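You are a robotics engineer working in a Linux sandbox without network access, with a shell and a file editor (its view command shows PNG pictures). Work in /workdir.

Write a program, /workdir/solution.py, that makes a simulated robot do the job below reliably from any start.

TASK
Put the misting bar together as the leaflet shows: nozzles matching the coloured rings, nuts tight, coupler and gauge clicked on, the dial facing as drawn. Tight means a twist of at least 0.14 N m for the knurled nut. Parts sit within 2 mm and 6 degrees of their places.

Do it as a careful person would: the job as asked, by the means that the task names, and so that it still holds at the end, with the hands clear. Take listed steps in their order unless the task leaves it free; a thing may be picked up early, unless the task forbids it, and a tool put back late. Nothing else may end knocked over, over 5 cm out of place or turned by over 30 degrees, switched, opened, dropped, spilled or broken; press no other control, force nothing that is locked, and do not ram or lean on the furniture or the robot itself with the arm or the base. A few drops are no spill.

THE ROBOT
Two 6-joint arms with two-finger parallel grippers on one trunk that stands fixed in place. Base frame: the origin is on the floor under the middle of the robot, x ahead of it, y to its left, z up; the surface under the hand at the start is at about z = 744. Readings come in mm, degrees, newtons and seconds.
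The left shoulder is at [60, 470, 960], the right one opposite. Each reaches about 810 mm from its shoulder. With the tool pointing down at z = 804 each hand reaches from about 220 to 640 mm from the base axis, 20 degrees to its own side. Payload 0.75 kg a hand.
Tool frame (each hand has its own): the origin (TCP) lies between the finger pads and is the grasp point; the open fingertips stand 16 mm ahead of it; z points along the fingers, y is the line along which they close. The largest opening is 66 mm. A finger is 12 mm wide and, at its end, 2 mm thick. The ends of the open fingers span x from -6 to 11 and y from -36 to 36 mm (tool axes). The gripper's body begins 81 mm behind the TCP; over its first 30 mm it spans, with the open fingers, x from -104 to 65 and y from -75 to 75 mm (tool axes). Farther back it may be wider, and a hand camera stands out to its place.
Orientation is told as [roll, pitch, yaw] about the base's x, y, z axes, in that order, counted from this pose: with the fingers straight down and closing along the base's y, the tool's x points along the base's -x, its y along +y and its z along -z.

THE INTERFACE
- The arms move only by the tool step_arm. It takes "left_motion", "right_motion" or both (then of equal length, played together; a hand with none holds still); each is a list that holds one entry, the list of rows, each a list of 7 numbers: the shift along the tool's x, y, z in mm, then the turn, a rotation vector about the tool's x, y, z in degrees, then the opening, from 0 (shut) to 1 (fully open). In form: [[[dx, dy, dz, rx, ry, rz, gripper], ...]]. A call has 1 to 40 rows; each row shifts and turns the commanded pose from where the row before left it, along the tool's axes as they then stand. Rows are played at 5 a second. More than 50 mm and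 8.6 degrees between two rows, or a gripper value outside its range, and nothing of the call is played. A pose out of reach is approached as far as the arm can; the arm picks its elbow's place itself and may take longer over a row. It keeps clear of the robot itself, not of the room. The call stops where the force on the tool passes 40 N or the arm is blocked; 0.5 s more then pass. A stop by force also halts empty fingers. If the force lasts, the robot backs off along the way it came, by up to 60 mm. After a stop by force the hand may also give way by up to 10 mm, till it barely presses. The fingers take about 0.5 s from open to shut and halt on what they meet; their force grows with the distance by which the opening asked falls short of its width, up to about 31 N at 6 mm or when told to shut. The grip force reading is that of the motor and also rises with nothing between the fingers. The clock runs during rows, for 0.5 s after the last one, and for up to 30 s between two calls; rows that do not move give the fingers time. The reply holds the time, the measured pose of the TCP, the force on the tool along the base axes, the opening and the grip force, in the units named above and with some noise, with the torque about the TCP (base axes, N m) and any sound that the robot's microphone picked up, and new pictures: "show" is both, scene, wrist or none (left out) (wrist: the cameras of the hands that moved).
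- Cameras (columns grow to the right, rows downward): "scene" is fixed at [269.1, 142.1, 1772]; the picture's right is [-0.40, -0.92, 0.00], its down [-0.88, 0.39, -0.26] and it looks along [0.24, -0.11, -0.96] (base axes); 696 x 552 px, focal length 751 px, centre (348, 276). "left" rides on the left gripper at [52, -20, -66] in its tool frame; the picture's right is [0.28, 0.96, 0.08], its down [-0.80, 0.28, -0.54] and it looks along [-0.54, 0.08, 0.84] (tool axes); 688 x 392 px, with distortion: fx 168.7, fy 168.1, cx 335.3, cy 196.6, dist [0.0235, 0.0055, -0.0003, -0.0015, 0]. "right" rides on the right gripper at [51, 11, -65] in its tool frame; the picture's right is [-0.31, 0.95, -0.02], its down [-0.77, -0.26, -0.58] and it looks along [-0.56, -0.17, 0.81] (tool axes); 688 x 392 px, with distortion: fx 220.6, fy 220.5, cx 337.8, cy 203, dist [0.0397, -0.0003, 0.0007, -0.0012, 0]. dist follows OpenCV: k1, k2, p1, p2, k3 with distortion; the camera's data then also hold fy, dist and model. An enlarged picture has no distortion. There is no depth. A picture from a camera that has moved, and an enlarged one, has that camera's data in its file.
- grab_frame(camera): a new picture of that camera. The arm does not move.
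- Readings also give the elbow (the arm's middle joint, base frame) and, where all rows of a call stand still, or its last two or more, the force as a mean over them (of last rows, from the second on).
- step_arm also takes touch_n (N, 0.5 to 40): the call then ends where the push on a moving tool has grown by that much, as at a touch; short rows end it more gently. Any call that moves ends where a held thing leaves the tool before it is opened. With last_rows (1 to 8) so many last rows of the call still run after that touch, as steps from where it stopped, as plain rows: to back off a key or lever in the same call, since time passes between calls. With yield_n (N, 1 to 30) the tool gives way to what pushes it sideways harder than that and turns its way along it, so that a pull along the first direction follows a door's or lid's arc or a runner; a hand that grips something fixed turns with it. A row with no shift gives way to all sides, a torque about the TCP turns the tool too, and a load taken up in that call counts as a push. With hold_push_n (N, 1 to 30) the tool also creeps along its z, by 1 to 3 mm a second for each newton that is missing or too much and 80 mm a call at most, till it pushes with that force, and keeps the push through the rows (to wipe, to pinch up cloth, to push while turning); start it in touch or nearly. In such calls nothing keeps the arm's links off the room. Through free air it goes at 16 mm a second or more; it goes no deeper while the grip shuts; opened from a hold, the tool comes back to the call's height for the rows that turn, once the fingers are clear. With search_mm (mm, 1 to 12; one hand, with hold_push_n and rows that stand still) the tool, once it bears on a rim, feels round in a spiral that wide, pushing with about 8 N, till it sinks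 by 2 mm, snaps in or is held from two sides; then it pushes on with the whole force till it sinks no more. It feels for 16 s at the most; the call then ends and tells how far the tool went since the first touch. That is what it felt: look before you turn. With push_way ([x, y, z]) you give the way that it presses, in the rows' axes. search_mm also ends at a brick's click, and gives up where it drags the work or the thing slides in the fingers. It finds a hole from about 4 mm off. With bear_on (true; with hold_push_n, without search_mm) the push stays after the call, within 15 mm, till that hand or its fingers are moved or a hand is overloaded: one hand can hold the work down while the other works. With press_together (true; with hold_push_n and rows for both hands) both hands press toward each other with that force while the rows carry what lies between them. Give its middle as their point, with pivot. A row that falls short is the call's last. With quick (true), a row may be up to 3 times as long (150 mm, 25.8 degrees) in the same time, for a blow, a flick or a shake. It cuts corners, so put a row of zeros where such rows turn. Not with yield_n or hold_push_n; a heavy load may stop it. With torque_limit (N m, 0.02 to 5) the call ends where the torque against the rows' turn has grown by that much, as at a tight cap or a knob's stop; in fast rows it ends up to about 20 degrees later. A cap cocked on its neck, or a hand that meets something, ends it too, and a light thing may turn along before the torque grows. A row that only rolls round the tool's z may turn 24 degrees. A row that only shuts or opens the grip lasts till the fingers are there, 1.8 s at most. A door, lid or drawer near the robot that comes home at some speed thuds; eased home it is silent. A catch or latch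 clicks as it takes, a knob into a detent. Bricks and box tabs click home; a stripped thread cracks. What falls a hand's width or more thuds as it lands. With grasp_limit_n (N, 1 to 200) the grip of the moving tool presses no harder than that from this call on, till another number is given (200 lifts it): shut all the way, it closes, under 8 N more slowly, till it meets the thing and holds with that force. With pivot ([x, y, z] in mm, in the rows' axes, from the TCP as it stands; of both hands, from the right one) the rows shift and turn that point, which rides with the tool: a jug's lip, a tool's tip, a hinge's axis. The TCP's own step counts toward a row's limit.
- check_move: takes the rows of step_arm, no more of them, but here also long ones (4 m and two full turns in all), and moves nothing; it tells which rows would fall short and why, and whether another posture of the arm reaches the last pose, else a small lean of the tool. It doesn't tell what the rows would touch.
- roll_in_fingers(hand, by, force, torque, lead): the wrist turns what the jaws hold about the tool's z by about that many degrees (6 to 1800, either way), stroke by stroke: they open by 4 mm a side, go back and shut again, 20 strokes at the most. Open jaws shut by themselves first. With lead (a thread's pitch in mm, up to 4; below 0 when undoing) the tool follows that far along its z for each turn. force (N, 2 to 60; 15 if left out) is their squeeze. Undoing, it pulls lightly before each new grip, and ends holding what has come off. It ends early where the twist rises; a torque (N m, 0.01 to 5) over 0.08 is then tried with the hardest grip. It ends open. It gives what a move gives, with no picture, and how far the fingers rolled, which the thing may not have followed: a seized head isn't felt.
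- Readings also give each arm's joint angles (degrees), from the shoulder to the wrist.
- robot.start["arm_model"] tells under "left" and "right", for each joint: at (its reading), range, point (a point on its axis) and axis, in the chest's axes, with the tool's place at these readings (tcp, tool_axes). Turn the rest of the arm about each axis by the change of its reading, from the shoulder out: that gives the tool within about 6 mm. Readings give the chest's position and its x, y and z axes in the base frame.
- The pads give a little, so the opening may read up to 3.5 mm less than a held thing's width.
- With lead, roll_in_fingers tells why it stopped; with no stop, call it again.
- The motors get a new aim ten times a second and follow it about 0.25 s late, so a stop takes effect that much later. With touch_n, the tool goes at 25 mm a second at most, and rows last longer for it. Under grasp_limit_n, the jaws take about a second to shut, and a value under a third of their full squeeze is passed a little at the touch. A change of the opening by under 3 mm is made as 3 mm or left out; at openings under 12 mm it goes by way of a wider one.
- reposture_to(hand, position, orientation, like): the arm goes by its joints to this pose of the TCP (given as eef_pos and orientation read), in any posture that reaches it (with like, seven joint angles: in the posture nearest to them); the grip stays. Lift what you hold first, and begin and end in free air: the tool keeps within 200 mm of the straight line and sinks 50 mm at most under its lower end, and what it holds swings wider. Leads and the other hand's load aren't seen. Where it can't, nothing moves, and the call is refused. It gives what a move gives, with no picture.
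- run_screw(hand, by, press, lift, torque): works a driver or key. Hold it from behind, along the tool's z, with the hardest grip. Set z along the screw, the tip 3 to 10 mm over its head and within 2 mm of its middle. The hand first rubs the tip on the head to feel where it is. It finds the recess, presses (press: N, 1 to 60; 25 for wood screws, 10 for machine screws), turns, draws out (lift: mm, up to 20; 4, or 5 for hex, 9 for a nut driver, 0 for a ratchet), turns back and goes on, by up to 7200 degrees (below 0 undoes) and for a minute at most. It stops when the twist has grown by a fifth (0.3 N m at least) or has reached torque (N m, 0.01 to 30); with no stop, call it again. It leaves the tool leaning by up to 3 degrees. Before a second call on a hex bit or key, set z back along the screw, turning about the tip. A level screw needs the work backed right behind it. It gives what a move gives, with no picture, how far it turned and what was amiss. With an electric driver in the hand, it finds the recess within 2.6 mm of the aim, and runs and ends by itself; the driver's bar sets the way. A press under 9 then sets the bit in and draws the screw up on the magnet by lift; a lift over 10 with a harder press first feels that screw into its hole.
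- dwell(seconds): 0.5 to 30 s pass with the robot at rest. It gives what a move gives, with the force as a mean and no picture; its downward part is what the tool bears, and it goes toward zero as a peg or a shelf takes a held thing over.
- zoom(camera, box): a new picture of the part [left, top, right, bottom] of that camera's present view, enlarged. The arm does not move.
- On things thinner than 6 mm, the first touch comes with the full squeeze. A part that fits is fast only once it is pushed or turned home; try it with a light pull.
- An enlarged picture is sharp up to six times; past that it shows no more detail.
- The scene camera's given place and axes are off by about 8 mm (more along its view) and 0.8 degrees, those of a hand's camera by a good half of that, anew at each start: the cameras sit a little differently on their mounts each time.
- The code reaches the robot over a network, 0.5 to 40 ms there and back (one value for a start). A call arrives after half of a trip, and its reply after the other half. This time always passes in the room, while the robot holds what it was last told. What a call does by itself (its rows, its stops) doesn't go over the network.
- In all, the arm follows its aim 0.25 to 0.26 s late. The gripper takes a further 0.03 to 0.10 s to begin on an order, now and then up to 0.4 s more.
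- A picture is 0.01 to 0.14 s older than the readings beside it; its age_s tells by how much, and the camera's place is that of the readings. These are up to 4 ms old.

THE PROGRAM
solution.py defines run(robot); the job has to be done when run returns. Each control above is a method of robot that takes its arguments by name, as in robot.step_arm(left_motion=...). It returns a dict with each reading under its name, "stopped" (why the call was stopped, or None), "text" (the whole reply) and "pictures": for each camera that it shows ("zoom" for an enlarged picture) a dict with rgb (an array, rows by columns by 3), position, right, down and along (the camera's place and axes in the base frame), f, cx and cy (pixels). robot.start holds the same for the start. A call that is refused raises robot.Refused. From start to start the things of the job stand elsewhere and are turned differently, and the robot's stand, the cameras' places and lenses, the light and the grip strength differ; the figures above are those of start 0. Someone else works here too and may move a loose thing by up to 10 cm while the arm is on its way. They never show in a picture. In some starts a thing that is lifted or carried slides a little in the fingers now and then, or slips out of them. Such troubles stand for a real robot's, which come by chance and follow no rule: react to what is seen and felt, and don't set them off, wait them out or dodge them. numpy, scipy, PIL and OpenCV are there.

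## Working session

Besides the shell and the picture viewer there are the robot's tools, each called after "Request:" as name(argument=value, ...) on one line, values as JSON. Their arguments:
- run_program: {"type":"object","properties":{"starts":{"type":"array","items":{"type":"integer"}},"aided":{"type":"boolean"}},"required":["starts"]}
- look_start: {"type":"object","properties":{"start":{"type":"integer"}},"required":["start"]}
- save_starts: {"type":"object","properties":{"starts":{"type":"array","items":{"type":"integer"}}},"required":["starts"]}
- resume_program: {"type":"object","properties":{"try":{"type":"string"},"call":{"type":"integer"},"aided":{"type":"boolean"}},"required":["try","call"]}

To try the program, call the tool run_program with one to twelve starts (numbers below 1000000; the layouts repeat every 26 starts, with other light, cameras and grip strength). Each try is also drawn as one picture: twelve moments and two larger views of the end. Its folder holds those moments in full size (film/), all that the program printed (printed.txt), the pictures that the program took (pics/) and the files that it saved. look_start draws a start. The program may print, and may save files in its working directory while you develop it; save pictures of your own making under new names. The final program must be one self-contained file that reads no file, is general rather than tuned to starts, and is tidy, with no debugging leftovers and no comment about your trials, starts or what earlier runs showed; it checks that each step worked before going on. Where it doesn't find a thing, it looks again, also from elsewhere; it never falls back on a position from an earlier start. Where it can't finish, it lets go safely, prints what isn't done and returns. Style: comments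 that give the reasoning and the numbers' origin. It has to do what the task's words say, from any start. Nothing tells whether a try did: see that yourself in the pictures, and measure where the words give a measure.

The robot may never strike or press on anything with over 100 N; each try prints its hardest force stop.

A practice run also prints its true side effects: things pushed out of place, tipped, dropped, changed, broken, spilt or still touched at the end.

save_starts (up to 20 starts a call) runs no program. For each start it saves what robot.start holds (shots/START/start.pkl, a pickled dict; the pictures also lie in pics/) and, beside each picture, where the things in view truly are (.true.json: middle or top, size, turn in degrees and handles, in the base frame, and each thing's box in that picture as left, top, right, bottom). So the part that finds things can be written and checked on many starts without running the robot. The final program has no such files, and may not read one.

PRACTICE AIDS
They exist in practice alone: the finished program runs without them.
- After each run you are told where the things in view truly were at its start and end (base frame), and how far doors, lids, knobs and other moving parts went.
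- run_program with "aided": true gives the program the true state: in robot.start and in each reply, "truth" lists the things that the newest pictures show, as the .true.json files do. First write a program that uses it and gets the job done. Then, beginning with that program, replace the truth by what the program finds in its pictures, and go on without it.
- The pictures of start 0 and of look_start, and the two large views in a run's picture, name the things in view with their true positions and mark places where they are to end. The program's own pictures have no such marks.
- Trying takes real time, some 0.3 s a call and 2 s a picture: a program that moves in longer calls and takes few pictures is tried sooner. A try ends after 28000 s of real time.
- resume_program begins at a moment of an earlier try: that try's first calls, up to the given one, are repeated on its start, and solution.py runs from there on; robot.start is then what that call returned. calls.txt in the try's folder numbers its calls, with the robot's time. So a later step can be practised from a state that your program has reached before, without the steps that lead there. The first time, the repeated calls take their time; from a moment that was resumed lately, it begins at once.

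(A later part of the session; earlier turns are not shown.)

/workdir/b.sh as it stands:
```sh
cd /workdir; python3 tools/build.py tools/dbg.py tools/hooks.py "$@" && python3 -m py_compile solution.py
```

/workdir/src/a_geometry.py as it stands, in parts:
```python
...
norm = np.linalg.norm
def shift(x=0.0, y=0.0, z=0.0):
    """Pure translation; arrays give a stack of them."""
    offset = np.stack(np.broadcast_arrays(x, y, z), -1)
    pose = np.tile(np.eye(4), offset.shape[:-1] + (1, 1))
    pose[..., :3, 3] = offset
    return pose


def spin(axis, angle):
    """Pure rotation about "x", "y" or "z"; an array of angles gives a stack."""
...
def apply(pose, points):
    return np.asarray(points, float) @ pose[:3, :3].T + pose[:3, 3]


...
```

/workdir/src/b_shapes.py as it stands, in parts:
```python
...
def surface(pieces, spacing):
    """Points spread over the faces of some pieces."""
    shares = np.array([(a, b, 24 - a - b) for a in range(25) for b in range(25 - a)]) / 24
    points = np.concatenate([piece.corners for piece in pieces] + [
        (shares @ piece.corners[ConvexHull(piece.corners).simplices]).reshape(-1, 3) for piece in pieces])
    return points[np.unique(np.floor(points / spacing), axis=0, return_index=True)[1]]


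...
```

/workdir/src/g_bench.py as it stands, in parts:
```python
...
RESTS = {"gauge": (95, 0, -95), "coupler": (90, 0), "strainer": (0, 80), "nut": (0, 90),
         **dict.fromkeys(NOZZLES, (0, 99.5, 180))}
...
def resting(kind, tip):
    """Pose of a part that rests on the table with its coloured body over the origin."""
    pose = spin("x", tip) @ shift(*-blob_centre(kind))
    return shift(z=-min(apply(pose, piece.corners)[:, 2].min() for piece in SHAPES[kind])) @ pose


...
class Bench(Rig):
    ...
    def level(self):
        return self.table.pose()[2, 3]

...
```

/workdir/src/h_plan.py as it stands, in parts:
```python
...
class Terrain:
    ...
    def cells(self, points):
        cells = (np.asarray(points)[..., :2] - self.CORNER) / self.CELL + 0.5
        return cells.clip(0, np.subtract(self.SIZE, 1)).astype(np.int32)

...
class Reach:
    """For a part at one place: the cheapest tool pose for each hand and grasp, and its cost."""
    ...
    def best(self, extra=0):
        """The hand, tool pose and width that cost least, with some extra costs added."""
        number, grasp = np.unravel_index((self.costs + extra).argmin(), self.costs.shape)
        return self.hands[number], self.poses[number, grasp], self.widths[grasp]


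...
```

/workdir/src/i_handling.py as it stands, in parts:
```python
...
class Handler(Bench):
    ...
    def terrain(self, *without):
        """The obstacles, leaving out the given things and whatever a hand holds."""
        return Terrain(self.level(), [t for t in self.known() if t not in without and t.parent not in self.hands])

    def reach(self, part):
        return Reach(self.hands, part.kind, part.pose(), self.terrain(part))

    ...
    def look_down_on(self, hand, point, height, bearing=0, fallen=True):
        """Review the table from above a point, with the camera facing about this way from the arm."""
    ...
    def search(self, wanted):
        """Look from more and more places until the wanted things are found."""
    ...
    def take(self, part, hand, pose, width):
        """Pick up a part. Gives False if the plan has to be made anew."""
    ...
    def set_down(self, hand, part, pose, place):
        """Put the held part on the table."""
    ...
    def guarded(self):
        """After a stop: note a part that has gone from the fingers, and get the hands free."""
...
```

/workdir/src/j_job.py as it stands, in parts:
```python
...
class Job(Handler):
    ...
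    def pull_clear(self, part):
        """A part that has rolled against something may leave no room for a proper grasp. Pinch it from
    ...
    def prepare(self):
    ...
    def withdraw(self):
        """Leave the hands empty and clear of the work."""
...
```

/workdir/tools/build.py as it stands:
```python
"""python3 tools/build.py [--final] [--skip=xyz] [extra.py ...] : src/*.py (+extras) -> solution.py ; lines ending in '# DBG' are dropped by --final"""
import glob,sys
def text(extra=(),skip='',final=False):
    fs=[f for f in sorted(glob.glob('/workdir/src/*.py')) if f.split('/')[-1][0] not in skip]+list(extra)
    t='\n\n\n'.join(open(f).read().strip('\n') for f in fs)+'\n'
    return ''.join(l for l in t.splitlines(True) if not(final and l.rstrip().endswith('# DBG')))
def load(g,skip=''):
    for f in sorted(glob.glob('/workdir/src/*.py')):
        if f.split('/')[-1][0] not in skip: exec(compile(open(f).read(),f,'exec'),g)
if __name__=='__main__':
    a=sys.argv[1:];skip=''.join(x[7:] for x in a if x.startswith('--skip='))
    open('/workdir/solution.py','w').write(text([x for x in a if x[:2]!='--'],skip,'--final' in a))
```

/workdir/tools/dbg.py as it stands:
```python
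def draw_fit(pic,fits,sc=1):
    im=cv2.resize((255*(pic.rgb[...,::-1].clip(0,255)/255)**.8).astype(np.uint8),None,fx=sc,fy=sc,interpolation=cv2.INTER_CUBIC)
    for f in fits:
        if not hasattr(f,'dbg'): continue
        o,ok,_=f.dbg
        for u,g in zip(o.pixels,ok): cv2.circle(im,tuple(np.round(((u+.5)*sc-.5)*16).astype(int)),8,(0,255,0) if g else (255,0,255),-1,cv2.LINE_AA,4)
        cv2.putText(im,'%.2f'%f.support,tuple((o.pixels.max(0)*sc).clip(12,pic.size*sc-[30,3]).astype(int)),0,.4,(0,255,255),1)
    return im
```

Request:
run_program(starts=[3000,3002,3004,3006,3008,3010,3012,3014])

```text
start 3000: the program ran to its end; ended at 1487 s after 790 calls; force stops 0; side effects: none; picture: runs/075_start3000/film.png
truly, at the start (base frame, mm): misting bar middle [501.0, 208.0, 778.0], turned -97.0 degrees; strainer middle [573.0, 99.0, 764.0], turned 158.0 degrees; red nozzle middle [411.0, -71.0, 755.0], turned 128.0 degrees; strainer middle [619.0, 327.0, 764.0], turned 74.0 degrees; yellow nozzle middle [450.0, -170.0, 755.0], turned 69.0 degrees; strainer middle [331.0, 328.0, 764.0], turned 169.0 degrees; green nozzle middle [394.0, 93.0, 755.0], turned 121.0 degrees; strainer middle [498.0, 518.0, 764.0], turned 32.0 degrees; green nozzle middle [382.0, 60.0, 755.0], turned 146.0 degrees; strainer middle [305.0, 258.0, 764.0], turned 143.0 degrees; yellow nozzle middle [337.0, 124.0, 755.0], turned -100.0 degrees; knurled nut middle [380.0, -177.0, 756.0], turned 16.0 degrees; knurled nut middle [596.0, 62.0, 756.0], turned -87.0 degrees; knurled nut middle [278.0, 18.0, 756.0], turned 29.0 degrees; knurled nut middle [596.0, 268.0, 756.0], turned -73.0 degrees; knurled nut middle [582.0, 407.0, 756.0], turned -84.0 degrees
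truly, at the end (base frame, mm): misting bar middle [494.0, 211.0, 778.0], turned -94.0 degrees; red nozzle middle [502.0, 330.0, 828.0], turned 96.0 degrees; yellow nozzle middle [485.0, 91.0, 828.0], turned 39.0 degrees; green nozzle middle [490.0, 151.0, 828.0], turned 17.0 degrees; green nozzle middle [494.0, 210.0, 828.0], turned -153.0 degrees; yellow nozzle middle [498.0, 270.0, 828.0], turned 172.0 degrees; knurled nut middle [486.0, 91.0, 820.0], turned 51.0 degrees; knurled nut middle [494.0, 211.0, 820.0], turned 50.0 degrees; knurled nut middle [490.0, 151.0, 820.0], turned -58.0 degrees; knurled nut middle [498.0, 271.0, 820.0], turned 180.0 degrees; knurled nut middle [502.0, 330.0, 820.0], turned -110.0 degrees; hose coupler middle [506.0, 398.0, 815.0], turned 103.0 degrees; pressure gauge middle [481.0, 23.0, 826.0], turned -94.0 degrees; strainer holder middle [416.0, 410.0, 756.0], turned -95.0 degrees; clementine middle [381.0, -712.0, 776.0], turned -102.0 degrees; clementine middle [448.0, -717.0, 776.0], turned -140.0 degrees
The misting bar is assembled.

start 3002: the program ran to its end; ended at 1322 s after 703 calls; force stops 0; side effects: none; picture: runs/075_start3002/film.png
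truly, at the start (base frame, mm): misting bar middle [544.0, 101.0, 767.0], turned -83.0 degrees; strainer middle [467.0, 43.0, 754.0], turned 28.0 degrees; red nozzle middle [401.0, 21.0, 745.0], turned 4.0 degrees; strainer middle [537.0, 340.0, 754.0], turned -93.0 degrees; yellow nozzle middle [367.0, 170.0, 745.0], turned -85.0 degrees; strainer middle [532.0, 442.0, 754.0], turned 111.0 degrees; green nozzle middle [592.0, -217.0, 745.0], turned 140.0 degrees; strainer middle [451.0, -15.0, 754.0], turned 159.0 degrees; green nozzle middle [531.0, -200.0, 745.0], turned -164.0 degrees; strainer middle [369.0, 124.0, 754.0], turned 149.0 degrees; yellow nozzle middle [483.0, -302.0, 745.0], turned 89.0 degrees; knurled nut middle [335.0, -343.0, 746.0], turned -72.0 degrees; knurled nut middle [356.0, -11.0, 746.0], turned -121.0 degrees; knurled nut middle [681.0, -203.0, 746.0], turned 72.0 degrees; knurled nut middle [703.0, -144.0, 746.0], turned 94.0 degrees; knurled nut middle [306.0, -193.0, 746.0], turned -9.0 degrees
truly, at the end (base frame, mm): misting bar middle [537.0, 102.0, 767.0], turned -82.0 degrees; red nozzle middle [520.0, 221.0, 818.0], turned 12.0 degrees; yellow nozzle middle [528.0, 161.0, 818.0], turned 170.0 degrees; green nozzle middle [545.0, 42.0, 818.0], turned -166.0 degrees; green nozzle middle [536.0, 102.0, 818.0], turned 155.0 degrees; yellow nozzle middle [553.0, -17.0, 818.0], turned 77.0 degrees; knurled nut middle [537.0, 102.0, 810.0], turned -125.0 degrees; knurled nut middle [529.0, 161.0, 810.0], turned -113.0 degrees; knurled nut middle [553.0, -17.0, 810.0], turned 71.0 degrees; knurled nut middle [545.0, 42.0, 810.0], turned 71.0 degrees; knurled nut middle [520.0, 221.0, 810.0], turned 1.0 degrees; hose coupler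 middle [511.0, 288.0, 804.0], turned 49.0 degrees; pressure gauge middle [562.0, -84.0, 816.0], turned -83.0 degrees; strainer holder middle [440.0, 216.0, 745.0], turned -90.0 degrees
The misting bar is assembled.

start 3004: the program ran to its end; ended at 1623 s after 805 calls; force stops 0; side effects: none; picture: runs/075_start3004/film.png
truly, at the start (base frame, mm): misting bar middle [479.0, -33.0, 770.0], turned -72.0 degrees; strainer middle [317.0, -149.0, 756.0], turned 35.0 degrees; red nozzle middle [315.0, -45.0, 747.0], turned -10.0 degrees; strainer middle [524.0, 342.0, 756.0], turned 19.0 degrees; yellow nozzle middle [589.0, 131.0, 747.0], turned 120.0 degrees; strainer middle [269.0, 132.0, 756.0], turned 71.0 degrees; green nozzle middle [321.0, -3.0, 747.0], turned 85.0 degrees; strainer middle [246.0, 312.0, 756.0], turned -134.0 degrees; green nozzle middle [362.0, -20.0, 747.0], turned -135.0 degrees; strainer middle [242.0, 216.0, 756.0], turned 39.0 degrees; yellow nozzle middle [431.0, -303.0, 747.0], turned 73.0 degrees; knurled nut middle [312.0, -264.0, 748.0], turned -10.0 degrees; knurled nut middle [375.0, -234.0, 748.0], turned 142.0 degrees; knurled nut middle [483.0, -363.0, 748.0], turned -126.0 degrees; knurled nut middle [378.0, -120.0, 748.0], turned -124.0 degrees; knurled nut middle [610.0, -114.0, 748.0], turned 112.0 degrees
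truly, at the end (base frame, mm): misting bar middle [468.0, -39.0, 770.0], turned -76.0 degrees; red nozzle middle [438.0, 77.0, 820.0], turned 122.0 degrees; yellow nozzle middle [453.0, 20.0, 820.0], turned 74.0 degrees; green nozzle middle [468.0, -38.0, 820.0], turned 106.0 degrees; green nozzle middle [482.0, -96.0, 820.0], turned -119.0 degrees; yellow nozzle middle [497.0, -154.0, 820.0], turned 44.0 degrees; knurled nut middle [482.0, -97.0, 812.0], turned -70.0 degrees; knurled nut middle [468.0, -39.0, 812.0], turned -144.0 degrees; knurled nut middle [497.0, -155.0, 813.0], turned 51.0 degrees; knurled nut middle [438.0, 78.0, 812.0], turned -152.0 degrees; knurled nut middle [453.0, 19.0, 812.0], turned 127.0 degrees; hose coupler middle [421.0, 143.0, 807.0], turned 174.0 degrees; pressure gauge middle [514.0, -221.0, 818.0], turned -76.0 degrees
The misting bar is assembled.

start 3006: the program ran to its end; ended at 1798 s after 815 calls; force stops 0; side effects: none; picture: runs/075_start3006/film.png
truly, at the start (base frame, mm): misting bar middle [521.0, 53.0, 777.0], turned -89.0 degrees; strainer middle [602.0, 152.0, 763.0], turned -100.0 degrees; red nozzle middle [437.0, -167.0, 754.0], turned 133.0 degrees; strainer middle [485.0, 329.0, 763.0], turned 2.0 degrees; yellow nozzle middle [481.0, -288.0, 754.0], turned -59.0 degrees; strainer middle [402.0, -24.0, 763.0], turned 64.0 degrees; green nozzle middle [366.0, -6.0, 754.0], turned 5.0 degrees; strainer middle [338.0, -118.0, 763.0], turned -75.0 degrees; green nozzle middle [608.0, -158.0, 754.0], turned -139.0 degrees; strainer middle [661.0, -37.0, 763.0], turned 6.0 degrees; yellow nozzle middle [311.0, 4.0, 754.0], turned 129.0 degrees; knurled nut middle [371.0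, -250.0, 756.0], turned 98.0 degrees; knurled nut middle [306.0, -328.0, 756.0], turned -93.0 degrees; knurled nut middle [431.0, 194.0, 756.0], turned 75.0 degrees; knurled nut middle [595.0, -350.0, 756.0], turned 98.0 degrees; knurled nut middle [374.0, -80.0, 756.0], turned -95.0 degrees
truly, at the end (base frame, mm): misting bar middle [520.0, 54.0, 777.0], turned -89.0 degrees; red nozzle middle [517.0, 174.0, 827.0], turned 33.0 degrees; yellow nozzle middle [522.0, -66.0, 827.0], turned 40.0 degrees; green nozzle middle [520.0, 54.0, 827.0], turned -55.0 degrees; strainer middle [519.0, 114.0, 805.0], turned -50.0 degrees; green nozzle middle [521.0, -6.0, 827.0], turned -150.0 degrees; yellow nozzle middle [519.0, 114.0, 827.0], turned 90.0 degrees; knurled nut middle [522.0, -66.0, 820.0], turned 69.0 degrees; knurled nut middle [521.0, -6.0, 820.0], turned -24.0 degrees; knurled nut middle [517.0, 174.0, 820.0], turned -13.0 degrees; knurled nut middle [914.0, -207.0, 761.0], turned -173.0 degrees; knurled nut middle [520.0, 54.0, 820.0], turned -94.0 degrees; hose coupler middle [447.0, 16.0, 758.0], turned 19.0 degrees; pressure gauge middle [592.0, -244.0, 757.0], turned -40.0 degrees; strainer holder middle [378.0, 167.0, 755.0], turned -88.0 degrees
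Stopped: no nut was found.
Not done: nut at -120 mm is loose, nut at -60 mm is missing, nut at 0 mm is loose, nut at 60 mm is loose, nut at 120 mm is loose, coupler at -188 mm is missing, gauge at 188 mm is missing.

start 3008: the program ran to its end; ended at 1527 s after 789 calls; force stops 0; side effects: none; picture: runs/075_start3008/film.png
truly, at the start (base frame, mm): misting bar middle [526.0, 38.0, 781.0], turned -94.0 degrees; strainer middle [265.0, 154.0, 767.0], turned 170.0 degrees; red nozzle middle [325.0, 53.0, 758.0], turned 124.0 degrees; strainer middle [396.0, 370.0, 767.0], turned -113.0 degrees; yellow nozzle middle [345.0, -70.0, 758.0], turned 159.0 degrees; strainer middle [435.0, 81.0, 767.0], turned -166.0 degrees; green nozzle middle [316.0, -131.0, 758.0], turned 70.0 degrees; strainer middle [420.0, 21.0, 767.0], turned 10.0 degrees; green nozzle middle [568.0, -269.0, 758.0], turned -29.0 degrees; strainer middle [353.0, -33.0, 767.0], turned 165.0 degrees; yellow nozzle middle [488.0, -258.0, 758.0], turned -159.0 degrees; knurled nut middle [440.0, -99.0, 759.0], turned 29.0 degrees; knurled nut middle [457.0, 292.0, 759.0], turned -2.0 degrees; knurled nut middle [605.0, 34.0, 759.0], turned -124.0 degrees; knurled nut middle [598.0, -101.0, 759.0], turned -168.0 degrees; knurled nut middle [409.0, -328.0, 759.0], turned -72.0 degrees
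truly, at the end (base frame, mm): misting bar middle [470.0, 43.0, 781.0], turned -91.0 degrees; red nozzle middle [472.0, 163.0, 831.0], turned 62.0 degrees; yellow nozzle middle [469.0, -77.0, 831.0], turned -163.0 degrees; green nozzle middle [470.0, 43.0, 831.0], turned 57.0 degrees; green nozzle middle [469.0, -17.0, 831.0], turned 18.0 degrees; yellow nozzle middle [471.0, 102.0, 831.0], turned 102.0 degrees; knurled nut middle [471.0, 103.0, 823.0], turned 9.0 degrees; knurled nut middle [472.0, 163.0, 823.0], turned -62.0 degrees; knurled nut middle [470.0, 43.0, 823.0], turned -166.0 degrees; knurled nut middle [469.0, -17.0, 823.0], turned -179.0 degrees; knurled nut middle [469.0, -77.0, 823.0], turned -44.0 degrees; hose coupler middle [473.0, 231.0, 818.0], turned 94.0 degrees; pressure gauge middle [468.0, -145.0, 829.0], turned -91.0 degrees; strainer holder middle [376.0, 151.0, 759.0], turned -86.0 degrees
The misting bar is assembled.

start 3010: the program ran to its end; ended at 1548 s after 774 calls; force stops 0; side effects: none; picture: runs/075_start3010/film.png
truly, at the start (base frame, mm): misting bar middle [522.0, -7.0, 769.0], turned -82.0 degrees; strainer middle [417.0, -38.0, 755.0], turned 10.0 degrees; red nozzle middle [308.0, -6.0, 746.0], turned 89.0 degrees; strainer middle [246.0, 290.0, 755.0], turned -58.0 degrees; yellow nozzle middle [426.0, 53.0, 746.0], turned 63.0 degrees; strainer middle [662.0, 275.0, 755.0], turned -40.0 degrees; green nozzle middle [308.0, 47.0, 746.0], turned 72.0 degrees; green nozzle middle [315.0, -65.0, 746.0], turned 16.0 degrees; strainer middle [272.0, 191.0, 755.0], turned -90.0 degrees; yellow nozzle middle [631.0, -50.0, 746.0], turned 11.0 degrees; knurled nut middle [383.0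, -210.0, 748.0], turned -14.0 degrees; knurled nut middle [427.0, -402.0, 748.0], turned 108.0 degrees; knurled nut middle [300.0, -263.0, 748.0], turned 82.0 degrees; knurled nut middle [304.0, 124.0, 748.0], turned 29.0 degrees; knurled nut middle [406.0, -326.0, 748.0], turned -8.0 degrees; hose coupler middle [363.0, 313.0, 750.0], turned -101.0 degrees
truly, at the end (base frame, mm): misting bar middle [487.0, -26.0, 769.0], turned -82.0 degrees; red nozzle middle [471.0, 93.0, 819.0], turned 35.0 degrees; yellow nozzle middle [479.0, 34.0, 819.0], turned 38.0 degrees; green nozzle middle [495.0, -85.0, 819.0], turned 109.0 degrees; green nozzle middle [487.0, -25.0, 819.0], turned 47.0 degrees; yellow nozzle middle [503.0, -145.0, 819.0], turned -71.0 degrees; knurled nut middle [503.0, -145.0, 812.0], turned -97.0 degrees; knurled nut middle [479.0, 34.0, 812.0], turned 125.0 degrees; knurled nut middle [495.0, -85.0, 812.0], turned -1.0 degrees; knurled nut middle [471.0, 93.0, 812.0], turned 16.0 degrees; knurled nut middle [487.0, -26.0, 812.0], turned -11.0 degrees; hose coupler middle [462.0, 161.0, 806.0], turned -23.0 degrees; pressure gauge middle [512.0, -212.0, 817.0], turned -83.0 degrees
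The misting bar is assembled.

start 3012: the program ran to its end; ended at 1578 s after 814 calls; force stops 0; side effects: none; picture: runs/075_start3012/film.png
truly, at the start (base frame, mm): misting bar middle [486.0, 125.0, 782.0], turned -88.0 degrees; strainer middle [307.0, -83.0, 768.0], turned -31.0 degrees; red nozzle middle [403.0, -18.0, 759.0], turned -78.0 degrees; strainer middle [584.0, 98.0, 768.0], turned -97.0 degrees; yellow nozzle middle [343.0, -245.0, 759.0], turned -86.0 degrees; strainer middle [241.0, 282.0, 768.0], turned 61.0 degrees; green nozzle middle [342.0, 96.0, 759.0], turned -178.0 degrees; strainer middle [269.0, 103.0, 768.0], turned 102.0 degrees; green nozzle middle [440.0, -188.0, 759.0], turned -118.0 degrees; strainer middle [410.0, 174.0, 768.0], turned -44.0 degrees; yellow nozzle middle [281.0, 60.0, 759.0], turned 43.0 degrees; knurled nut middle [652.0, -297.0, 761.0], turned 12.0 degrees; knurled nut middle [405.0, -136.0, 761.0], turned -77.0 degrees; knurled nut middle [409.0, -299.0, 761.0], turned 122.0 degrees; knurled nut middle [419.0, -90.0, 761.0], turned -48.0 degrees; knurled nut middle [579.0, -166.0, 761.0], turned 153.0 degrees
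truly, at the end (base frame, mm): misting bar middle [481.0, 126.0, 782.0], turned -88.0 degrees; red nozzle middle [478.0, 245.0, 832.0], turned -95.0 degrees; yellow nozzle middle [485.0, 5.0, 832.0], turned 32.0 degrees; green nozzle middle [481.0, 126.0, 832.0], turned -75.0 degrees; green nozzle middle [483.0, 66.0, 832.0], turned -2.0 degrees; yellow nozzle middle [479.0, 185.0, 832.0], turned -63.0 degrees; knurled nut middle [483.0, 66.0, 825.0], turned 35.0 degrees; knurled nut middle [481.0, 126.0, 825.0], turned -105.0 degrees; knurled nut middle [479.0, 186.0, 825.0], turned 111.0 degrees; knurled nut middle [477.0, 246.0, 825.0], turned -120.0 degrees; knurled nut middle [485.0, 6.0, 825.0], turned -145.0 degrees; hose coupler middle [475.0, 314.0, 819.0], turned -110.0 degrees; pressure gauge middle [356.0, 278.0, 775.0], turned 77.0 degrees; strainer holder middle [329.0, 233.0, 760.0], turned -84.0 degrees
Stopped: no gauge was found.
Not done: gauge at 188 mm is missing.

start 3014: the program ran to its end; ended at 1077 s after 477 calls; force stops 0; side effects: mb tip4 on the floor; picture: runs/075_start3014/film.png
truly, at the start (base frame, mm): misting bar middle [576.0, 168.0, 780.0], turned 91.0 degrees; strainer middle [414.0, 93.0, 766.0], turned -133.0 degrees; red nozzle middle [419.0, -120.0, 757.0], turned 93.0 degrees; strainer middle [520.0, 390.0, 766.0], turned -129.0 degrees; yellow nozzle middle [463.0, -67.0, 757.0], turned -133.0 degrees; strainer middle [432.0, 450.0, 766.0], turned -180.0 degrees; green nozzle middle [335.0, 132.0, 757.0], turned -42.0 degrees; strainer middle [416.0, 419.0, 766.0], turned -137.0 degrees; green nozzle middle [389.0, 144.0, 757.0], turned 26.0 degrees; strainer middle [326.0, 192.0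, 766.0], turned -146.0 degrees; yellow nozzle middle [406.0, -241.0, 757.0], turned 147.0 degrees; knurled nut middle [477.0, 11.0, 759.0], turned -145.0 degrees; knurled nut middle [410.0, 10.0, 759.0], turned -119.0 degrees; knurled nut middle [464.0, -308.0, 759.0], turned 70.0 degrees; knurled nut middle [311.0, 410.0, 759.0], turned 137.0 degrees; knurled nut middle [486.0, -211.0, 759.0], turned 34.0 degrees
truly, at the end (base frame, mm): misting bar middle [576.0, 168.0, 780.0], turned 91.0 degrees; red nozzle middle [578.0, 47.0, 830.0], turned 94.0 degrees; yellow nozzle middle [577.0, 107.0, 830.0], turned -152.0 degrees; strainer middle [574.0, 288.0, 808.0], turned -8.0 degrees; green nozzle middle [575.0, 228.0, 830.0], turned -91.0 degrees; strainer middle [576.0, 168.0, 808.0], turned 103.0 degrees; green nozzle middle [576.0, 168.0, 830.0], turned -22.0 degrees; strainer middle [575.0, 228.0, 808.0], turned 126.0 degrees; yellow nozzle middle [286.0, -120.0, 15.0], turned -164.0 degrees; knurled nut middle [477.0, 11.0, 759.0], turned -145.0 degrees; knurled nut middle [410.0, 10.0, 759.0], turned -119.0 degrees; knurled nut middle [464.0, -308.0, 759.0], turned 70.0 degrees; knurled nut middle [311.0, 410.0, 759.0], turned 137.0 degrees; knurled nut middle [486.0, -211.0, 759.0], turned 34.0 degrees; hose coupler middle [527.0, -175.0, 761.0], turned -27.0 degrees; pressure gauge middle [638.0, -117.0, 760.0], turned 125.0 degrees
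Stopped: no yellow nozzle was found.
Not done: yellow nozzle at 120 mm is missing, nut at -120 mm is missing, nut at -60 mm is missing, nut at 0 mm is missing, nut at 60 mm is missing, nut at 120 mm is missing, coupler at -188 mm is missing, gauge at 188 mm is missing.
```

```bash
cd /workdir && grep -h "PULL\|ROOM" runs/075_*/log.txt | cut -c1-120; echo; grep -c "BLOCKED" runs/06[89]_*/log.txt runs/07[013]_*/log.txt | grep -v ":0" | tr '\n' ' '; grep -h "BLOCKED" runs/06[589]_*/log.txt runs/07[013]_*/log.txt | cut -c1-150; grep -h "^[0-9]* slid" runs/06[589]_*/log.txt runs/07[013]_*/log.txt | awk '{print $3}' | sort | uniq -c; ls runs/075_start3012/film
```

```text
541 ROOM a nut is out of reach 12.00 [-70.   0.]
384 ROOM a yellow nozzle is out of reach 8.91 [-34.6 -20. ]

runs/068_start2001/log.txt:1 runs/068_start2002/log.txt:1 runs/069_start2010/log.txt:1 runs/070_start2029/log.txt:1 runs/073_start2057/log.txt:1 503 BLOCKED a pose was out of reach ['advance', 'bring', 'set_down', 'land']
531 BLOCKED stopped in row 6 (left hand): the held thing left the tool; the commanded pose is now the measured one ['advance', 'bring', 'set_down', 't
841 BLOCKED stopped in row 5 (right hand): the held thing left the tool; the commanded pose is now the measured one ['advance', 'bring', 'set_down', '
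862 BLOCKED stopped in row 7 (left hand): the held thing left the tool; the commanded pose is now the measured one ['advance', 'bring', 'take', 'lift'
912 BLOCKED stopped in row 4 (left hand): the force on the tool passed its limit at 61 N (the readings are from after the stop); the commanded pose is
958 BLOCKED stopped in row 7 (right hand): the held thing left the tool; the commanded pose is now the measured one ['advance', 'bring', 'take', 'lift
437 BLOCKED stopped in row 5 (right hand): the force on the tool passed its limit at 40 N (the readings are from after the stop); the commanded pose i
     13 bar
      1 coupler
      9 gauge
      3 nut
      2 strainer
00_0s.png
01_44s.png
02_98s.png
03_177s.png
04_283s.png
05_438s.png
06_604s.png
07_750s.png
08_907s.png
09_1115s.png
10_1345s.png
11_1578s.png
```

```bash
cd /workdir && cat > exp/x21.py <<'E'
def run(robot):
    j=Job(robot);j.prepare();r=np.random.default_rng(int(j.level()*1000))
    for part in [p for p in j.parts if 'nozzle' in p.kind]+[p for p in j.parts if p.kind=='strainer'][:2]+[j.parts[1]]:
      with j.guarded():
        if not part.known: continue
        start=j.reach(part);ter=j.terrain(part);best=None
        for _ in range(60):
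            if r.random()<.6 and j.rack.known: p=apply(j.rack.pose(),(r.uniform(-90,90),r.choice([-1,1])*r.uniform(32,36),0))
            else: p=apply(j.bar.pose(),(r.uniform(-120,120),-np.sign(j.bar.pose()[0,1])*r.uniform(24,28),0))
            rest=shift(*p[:2],j.level())@spin('z',r.uniform(0,360))@resting(part.kind,RESTS[part.kind][part.kind!='coupler'])
            w=apply(rest,surface(part.pieces,2));c=ter.cells(w)
            if (ter.heights[c[:,0],c[:,1]]>j.level()+1).any() or np.isfinite(Reach(j.hands,part.kind,rest,ter).costs.min()): continue
            for h in (18,26,40):
                goal=Reach(j.hands,part.kind,shift(z=h)@rest,ter)
                if np.isfinite((goal.costs+start.costs).min()): best=goal;break
            if best: break
        if not best: continue
        hand,pose,width=start.best(best.costs);end=best.best(start.costs)[1]
        if not j.take(part,hand,pose,width): continue
        j.set_down(hand,part,end,best.place);part.parent=None
        j.look_down_on(hand,p,150);j.search(j.parts)
        for q in j.parts:
            for k in range(3):
                if q.known and norm(q.pose()[:2,3]-p[:2])<90 and np.isinf(j.reach(q).costs.min()):
                    a=q.pose()[:3,3];t=j.pull_clear(q);j.search(j.parts)
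                    print(NC[0],q.kind,a,t,q.known and (q.pose()[:3,3],round(float(j.reach(q).costs.min()),1)))
                    if not t: break
    j.withdraw()
E
bash b.sh exp/x21.py
```

```text
(no output)
```

Request:
run_program(starts=[3000,3002,3006,3008,3012,2065])

```text
start 3000: the program ran to its end; ended at 364 s after 173 calls; force stops 0; side effects: none; picture: runs/076_start3000/film.png
truly, at the start (base frame, mm): misting bar middle [501.0, 208.0, 778.0], turned -97.0 degrees; strainer middle [573.0, 99.0, 764.0], turned 158.0 degrees; red nozzle middle [411.0, -71.0, 755.0], turned 128.0 degrees; strainer middle [619.0, 327.0, 764.0], turned 74.0 degrees; yellow nozzle middle [450.0, -170.0, 755.0], turned 69.0 degrees; strainer middle [331.0, 328.0, 764.0], turned 169.0 degrees; green nozzle middle [394.0, 93.0, 755.0], turned 121.0 degrees; strainer middle [498.0, 518.0, 764.0], turned 32.0 degrees; green nozzle middle [382.0, 60.0, 755.0], turned 146.0 degrees; strainer middle [305.0, 258.0, 764.0], turned 143.0 degrees; yellow nozzle middle [337.0, 124.0, 755.0], turned -100.0 degrees; knurled nut middle [380.0, -177.0, 756.0], turned 16.0 degrees; knurled nut middle [596.0, 62.0, 756.0], turned -87.0 degrees; knurled nut middle [278.0, 18.0, 756.0], turned 29.0 degrees; knurled nut middle [596.0, 268.0, 756.0], turned -73.0 degrees; knurled nut middle [582.0, 407.0, 756.0], turned -84.0 degrees
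truly, at the end (base frame, mm): misting bar middle [501.0, 208.0, 778.0], turned -97.0 degrees; strainer middle [573.0, 99.0, 764.0], turned 158.0 degrees; red nozzle middle [446.0, 297.0, 753.0], turned 163.0 degrees; strainer middle [619.0, 327.0, 764.0], turned 74.0 degrees; yellow nozzle middle [450.0, -170.0, 755.0], turned 69.0 degrees; strainer middle [458.0, 358.0, 754.0], turned 162.0 degrees; green nozzle middle [364.0, 351.0, 753.0], turned 138.0 degrees; strainer middle [498.0, 518.0, 764.0], turned 32.0 degrees; green nozzle middle [459.0, 397.0, 755.0], turned -39.0 degrees; strainer middle [372.0, 388.0, 754.0], turned -149.0 degrees; yellow nozzle middle [467.0, 427.0, 753.0], turned -75.0 degrees; knurled nut middle [380.0, -177.0, 756.0], turned 16.0 degrees; knurled nut middle [596.0, 62.0, 756.0], turned -87.0 degrees; knurled nut middle [278.0, 18.0, 756.0], turned 29.0 degrees; knurled nut middle [596.0, 268.0, 756.0], turned -73.0 degrees; knurled nut middle [582.0, 407.0, 756.0], turned -84.0 degrees
86 yellow nozzle [456.4 422.5 754.9] True (array([474.7, 427.8, 754.8]), 0.0)

start 3002: the program ran to its end; ended at 605 s after 232 calls; force stops 0; side effects: none; picture: runs/076_start3002/film.png
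truly, at the start (base frame, mm): misting bar middle [544.0, 101.0, 767.0], turned -83.0 degrees; strainer middle [467.0, 43.0, 754.0], turned 28.0 degrees; red nozzle middle [401.0, 21.0, 745.0], turned 4.0 degrees; strainer middle [537.0, 340.0, 754.0], turned -93.0 degrees; yellow nozzle middle [367.0, 170.0, 745.0], turned -85.0 degrees; strainer middle [532.0, 442.0, 754.0], turned 111.0 degrees; green nozzle middle [592.0, -217.0, 745.0], turned 140.0 degrees; strainer middle [451.0, -15.0, 754.0], turned 159.0 degrees; green nozzle middle [531.0, -200.0, 745.0], turned -164.0 degrees; strainer middle [369.0, 124.0, 754.0], turned 149.0 degrees; yellow nozzle middle [483.0, -302.0, 745.0], turned 89.0 degrees; knurled nut middle [335.0, -343.0, 746.0], turned -72.0 degrees; knurled nut middle [356.0, -11.0, 746.0], turned -121.0 degrees; knurled nut middle [681.0, -203.0, 746.0], turned 72.0 degrees; knurled nut middle [703.0, -144.0, 746.0], turned 94.0 degrees; knurled nut middle [306.0, -193.0, 746.0], turned -9.0 degrees
truly, at the end (base frame, mm): misting bar middle [544.0, 101.0, 767.0], turned -83.0 degrees; strainer middle [467.0, 43.0, 754.0], turned 28.0 degrees; red nozzle middle [519.0, -28.0, 743.0], turned -174.0 degrees; strainer middle [537.0, 340.0, 754.0], turned -93.0 degrees; yellow nozzle middle [687.0, 46.0, 745.0], turned 26.0 degrees; strainer middle [476.0, 136.0, 743.0], turned -104.0 degrees; green nozzle middle [592.0, -217.0, 745.0], turned 140.0 degrees; strainer middle [440.0, -10.0, 743.0], turned -164.0 degrees; green nozzle middle [531.0, -200.0, 745.0], turned -164.0 degrees; strainer middle [506.0, 35.0, 743.0], turned 16.0 degrees; yellow nozzle middle [472.0, 114.0, 743.0], turned 176.0 degrees; knurled nut middle [335.0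, -343.0, 746.0], turned -72.0 degrees; knurled nut middle [356.0, -11.0, 746.0], turned -121.0 degrees; knurled nut middle [681.0, -203.0, 746.0], turned 72.0 degrees; knurled nut middle [703.0, -144.0, 746.0], turned 94.0 degrees; knurled nut middle [306.0, -193.0, 746.0], turned -9.0 degrees
72 yellow nozzle [681.2  54.7 736.8] False (array([681.2,  54.7, 736.8]), inf)
120 red nozzle [523.1 -42.3 745.9] True (array([515.4, -32.2, 745.8]), 1.9)
172 yellow nozzle [458.4 138.  745.9] True (array([458.3, 137.5, 746.2]), inf)
219 yellow nozzle [458.3 137.5 746.2] True (array([457.7, 137.8, 745.9]), inf)
231 yellow nozzle [457.7 137.8 745.9] True (array([463.5, 128.1, 745.9]), 2.6)
231 strainer [486.5 137.5 741.5] False (array([486.5, 137.5, 741.5]), inf)

start 3006: the program ran to its end; ended at 496 s after 230 calls; force stops 0; side effects: none; picture: runs/076_start3006/film.png
truly, at the start (base frame, mm): misting bar middle [521.0, 53.0, 777.0], turned -89.0 degrees; strainer middle [602.0, 152.0, 763.0], turned -100.0 degrees; red nozzle middle [437.0, -167.0, 754.0], turned 133.0 degrees; strainer middle [485.0, 329.0, 763.0], turned 2.0 degrees; yellow nozzle middle [481.0, -288.0, 754.0], turned -59.0 degrees; strainer middle [402.0, -24.0, 763.0], turned 64.0 degrees; green nozzle middle [366.0, -6.0, 754.0], turned 5.0 degrees; strainer middle [338.0, -118.0, 763.0], turned -75.0 degrees; green nozzle middle [608.0, -158.0, 754.0], turned -139.0 degrees; strainer middle [661.0, -37.0, 763.0], turned 6.0 degrees; yellow nozzle middle [311.0, 4.0, 754.0], turned 129.0 degrees; knurled nut middle [371.0, -250.0, 756.0], turned 98.0 degrees; knurled nut middle [306.0, -328.0, 756.0], turned -93.0 degrees; knurled nut middle [431.0, 194.0, 756.0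], turned 75.0 degrees; knurled nut middle [595.0, -350.0, 756.0], turned 98.0 degrees; knurled nut middle [374.0, -80.0, 756.0], turned -95.0 degrees
truly, at the end (base frame, mm): misting bar middle [521.0, 53.0, 777.0], turned -89.0 degrees; strainer middle [602.0, 152.0, 763.0], turned -100.0 degrees; red nozzle middle [435.0, 102.0, 752.0], turned -3.0 degrees; strainer middle [485.0, 329.0, 763.0], turned 2.0 degrees; yellow nozzle middle [342.0, 195.0, 754.0], turned -151.0 degrees; strainer middle [464.0, 73.0, 753.0], turned 130.0 degrees; green nozzle middle [425.0, 221.0, 754.0], turned 125.0 degrees; strainer middle [321.0, 82.0, 753.0], turned -12.0 degrees; green nozzle middle [334.0, 172.0, 754.0], turned 135.0 degrees; strainer middle [661.0, -37.0, 763.0], turned 6.0 degrees; yellow nozzle middle [319.0, 244.0, 752.0], turned 118.0 degrees; knurled nut middle [371.0, -250.0, 756.0], turned 98.0 degrees; knurled nut middle [306.0, -328.0, 756.0], turned -93.0 degrees; knurled nut middle [431.0, 194.0, 756.0], turned 75.0 degrees; knurled nut middle [595.0, -350.0, 756.0], turned 98.0 degrees; knurled nut middle [374.0, -80.0, 756.0], turned -95.0 degrees
66 red nozzle [417.7 108.8 753. ] True (array([436.3, 114.1, 753.6]), 0.1)

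start 3008: the program ran to its end; ended at 495 s after 217 calls; force stops 0; side effects: none; picture: runs/076_start3008/film.png
truly, at the start (base frame, mm): misting bar middle [526.0, 38.0, 781.0], turned -94.0 degrees; strainer middle [265.0, 154.0, 767.0], turned 170.0 degrees; red nozzle middle [325.0, 53.0, 758.0], turned 124.0 degrees; strainer middle [396.0, 370.0, 767.0], turned -113.0 degrees; yellow nozzle middle [345.0, -70.0, 758.0], turned 159.0 degrees; strainer middle [435.0, 81.0, 767.0], turned -166.0 degrees; green nozzle middle [316.0, -131.0, 758.0], turned 70.0 degrees; strainer middle [420.0, 21.0, 767.0], turned 10.0 degrees; green nozzle middle [568.0, -269.0, 758.0], turned -29.0 degrees; strainer middle [353.0, -33.0, 767.0], turned 165.0 degrees; yellow nozzle middle [488.0, -258.0, 758.0], turned -159.0 degrees; knurled nut middle [440.0, -99.0, 759.0], turned 29.0 degrees; knurled nut middle [457.0, 292.0, 759.0], turned -2.0 degrees; knurled nut middle [605.0, 34.0, 759.0], turned -124.0 degrees; knurled nut middle [598.0, -101.0, 759.0], turned -168.0 degrees; knurled nut middle [409.0, -328.0, 759.0], turned -72.0 degrees
truly, at the end (base frame, mm): misting bar middle [526.0, 38.0, 781.0], turned -94.0 degrees; strainer middle [294.0, 246.0, 757.0], turned 171.0 degrees; red nozzle middle [425.0, 95.0, 758.0], turned -11.0 degrees; strainer middle [396.0, 370.0, 767.0], turned -113.0 degrees; yellow nozzle middle [313.0, 128.0, 756.0], turned 53.0 degrees; strainer middle [435.0, 81.0, 767.0], turned -166.0 degrees; green nozzle middle [419.0, 131.0, 756.0], turned -32.0 degrees; strainer middle [420.0, 21.0, 767.0], turned 10.0 degrees; green nozzle middle [331.0, 134.0, 758.0], turned -32.0 degrees; strainer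 middle [494.0, 81.0, 757.0], turned 159.0 degrees; yellow nozzle middle [352.0, 85.0, 776.0], turned -7.0 degrees; knurled nut middle [440.0, -99.0, 759.0], turned 29.0 degrees; knurled nut middle [457.0, 292.0, 759.0], turned -2.0 degrees; knurled nut middle [605.0, 34.0, 759.0], turned -124.0 degrees; knurled nut middle [598.0, -101.0, 759.0], turned -168.0 degrees; knurled nut middle [409.0, -328.0, 759.0], turned -72.0 degrees
160 yellow nozzle [354.7  86.2 747.5] False (array([354.7,  86.2, 747.5]), inf)

start 3012: the program ran to its end; ended at 861 s after 314 calls; force stops 0; side effects: none; picture: runs/076_start3012/film.png
truly, at the start (base frame, mm): misting bar middle [486.0, 125.0, 782.0], turned -88.0 degrees; strainer middle [307.0, -83.0, 768.0], turned -31.0 degrees; red nozzle middle [403.0, -18.0, 759.0], turned -78.0 degrees; strainer middle [584.0, 98.0, 768.0], turned -97.0 degrees; yellow nozzle middle [343.0, -245.0, 759.0], turned -86.0 degrees; strainer middle [241.0, 282.0, 768.0], turned 61.0 degrees; green nozzle middle [342.0, 96.0, 759.0], turned -178.0 degrees; strainer middle [269.0, 103.0, 768.0], turned 102.0 degrees; green nozzle middle [440.0, -188.0, 759.0], turned -118.0 degrees; strainer middle [410.0, 174.0, 768.0], turned -44.0 degrees; yellow nozzle middle [281.0, 60.0, 759.0], turned 43.0 degrees; knurled nut middle [652.0, -297.0, 761.0], turned 12.0 degrees; knurled nut middle [405.0, -136.0, 761.0], turned -77.0 degrees; knurled nut middle [409.0, -299.0, 761.0], turned 122.0 degrees; knurled nut middle [419.0, -90.0, 761.0], turned -48.0 degrees; knurled nut middle [579.0, -166.0, 761.0], turned 153.0 degrees
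truly, at the end (base frame, mm): misting bar middle [486.0, 125.0, 782.0], turned -88.0 degrees; strainer middle [307.0, -83.0, 768.0], turned -31.0 degrees; red nozzle middle [385.0, 244.0, 757.0], turned 176.0 degrees; strainer middle [584.0, 98.0, 768.0], turned -97.0 degrees; yellow nozzle middle [292.0, 165.0, 757.0], turned 50.0 degrees; strainer middle [232.0, 292.0, 758.0], turned 33.0 degrees; green nozzle middle [399.0, 209.0, 759.0], turned -153.0 degrees; strainer middle [368.0, 264.0, 758.0], turned 72.0 degrees; green nozzle middle [423.0, 21.0, 759.0], turned 37.0 degrees; strainer middle [410.0, 174.0, 768.0], turned -44.0 degrees; knurled nut middle [652.0, -297.0, 761.0], turned 12.0 degrees; knurled nut middle [405.0, -136.0, 761.0], turned -77.0 degrees; knurled nut middle [409.0, -299.0, 761.0], turned 122.0 degrees; knurled nut middle [419.0, -90.0, 761.0], turned -48.0 degrees; knurled nut middle [579.0, -166.0, 761.0], turned 153.0 degrees; hose coupler middle [358.0, 448.0, 763.0], turned 12.0 degrees
64 red nozzle [369.3 250.3 757.6] True (array([387. , 251.7, 757.5]), 0.2)
299 strainer [388.1 256.5 753.2] False (array([388.2, 256.4, 753. ]), inf)

start 2065: the program ran to its end; ended at 424 s after 194 calls; force stops 0; side effects: none; picture: runs/076_start2065/film.png
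truly, at the start (base frame, mm): misting bar middle [514.0, -76.0, 768.0], turned -102.0 degrees; strainer middle [354.0, -57.0, 754.0], turned 24.0 degrees; red nozzle middle [567.0, -302.0, 745.0], turned -141.0 degrees; strainer middle [412.0, 229.0, 754.0], turned 36.0 degrees; yellow nozzle middle [297.0, 68.0, 745.0], turned -52.0 degrees; strainer middle [589.0, 180.0, 754.0], turned 89.0 degrees; green nozzle middle [563.0, -474.0, 745.0], turned 28.0 degrees; strainer middle [651.0, 171.0, 754.0], turned 57.0 degrees; green nozzle middle [330.0, -311.0, 745.0], turned 101.0 degrees; strainer middle [323.0, 105.0, 754.0], turned -120.0 degrees; yellow nozzle middle [641.0, -345.0, 745.0], turned 180.0 degrees; knurled nut middle [393.0, -184.0, 747.0], turned 138.0 degrees; knurled nut middle [474.0, 173.0, 747.0], turned 124.0 degrees; knurled nut middle [406.0, -250.0, 747.0], turned -125.0 degrees; knurled nut middle [411.0, -548.0, 747.0], turned 171.0 degrees; knurled nut middle [451.0, -387.0, 747.0], turned 104.0 degrees
truly, at the end (base frame, mm): misting bar middle [514.0, -76.0, 768.0], turned -102.0 degrees; strainer middle [354.0, -57.0, 754.0], turned 24.0 degrees; red nozzle middle [454.0, -79.0, 744.0], turned -136.0 degrees; strainer middle [331.0, 76.0, 744.0], turned -150.0 degrees; yellow nozzle middle [503.0, -44.0, 745.0], turned 69.0 degrees; strainer middle [589.0, 180.0, 754.0], turned 89.0 degrees; green nozzle middle [481.0, -11.0, 744.0], turned -72.0 degrees; strainer middle [651.0, 171.0, 754.0], turned 57.0 degrees; green nozzle middle [454.0, 18.0, 744.0], turned 81.0 degrees; strainer middle [438.0, 51.0, 744.0], turned -7.0 degrees; yellow nozzle middle [350.0, -2.0, 744.0], turned 55.0 degrees; knurled nut middle [393.0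, -184.0, 747.0], turned 138.0 degrees; knurled nut middle [474.0, 173.0, 747.0], turned 124.0 degrees; knurled nut middle [406.0, -250.0, 747.0], turned -125.0 degrees; knurled nut middle [411.0, -548.0, 747.0], turned 171.0 degrees; knurled nut middle [451.0, -387.0, 747.0], turned 104.0 degrees
78 yellow nozzle [498.5 -48.4 736.9] False (array([498.5, -48.4, 736.9]), inf)
125 yellow nozzle [498.5 -47.7 736.6] False (array([498.5, -47.7, 736.6]), inf)
```

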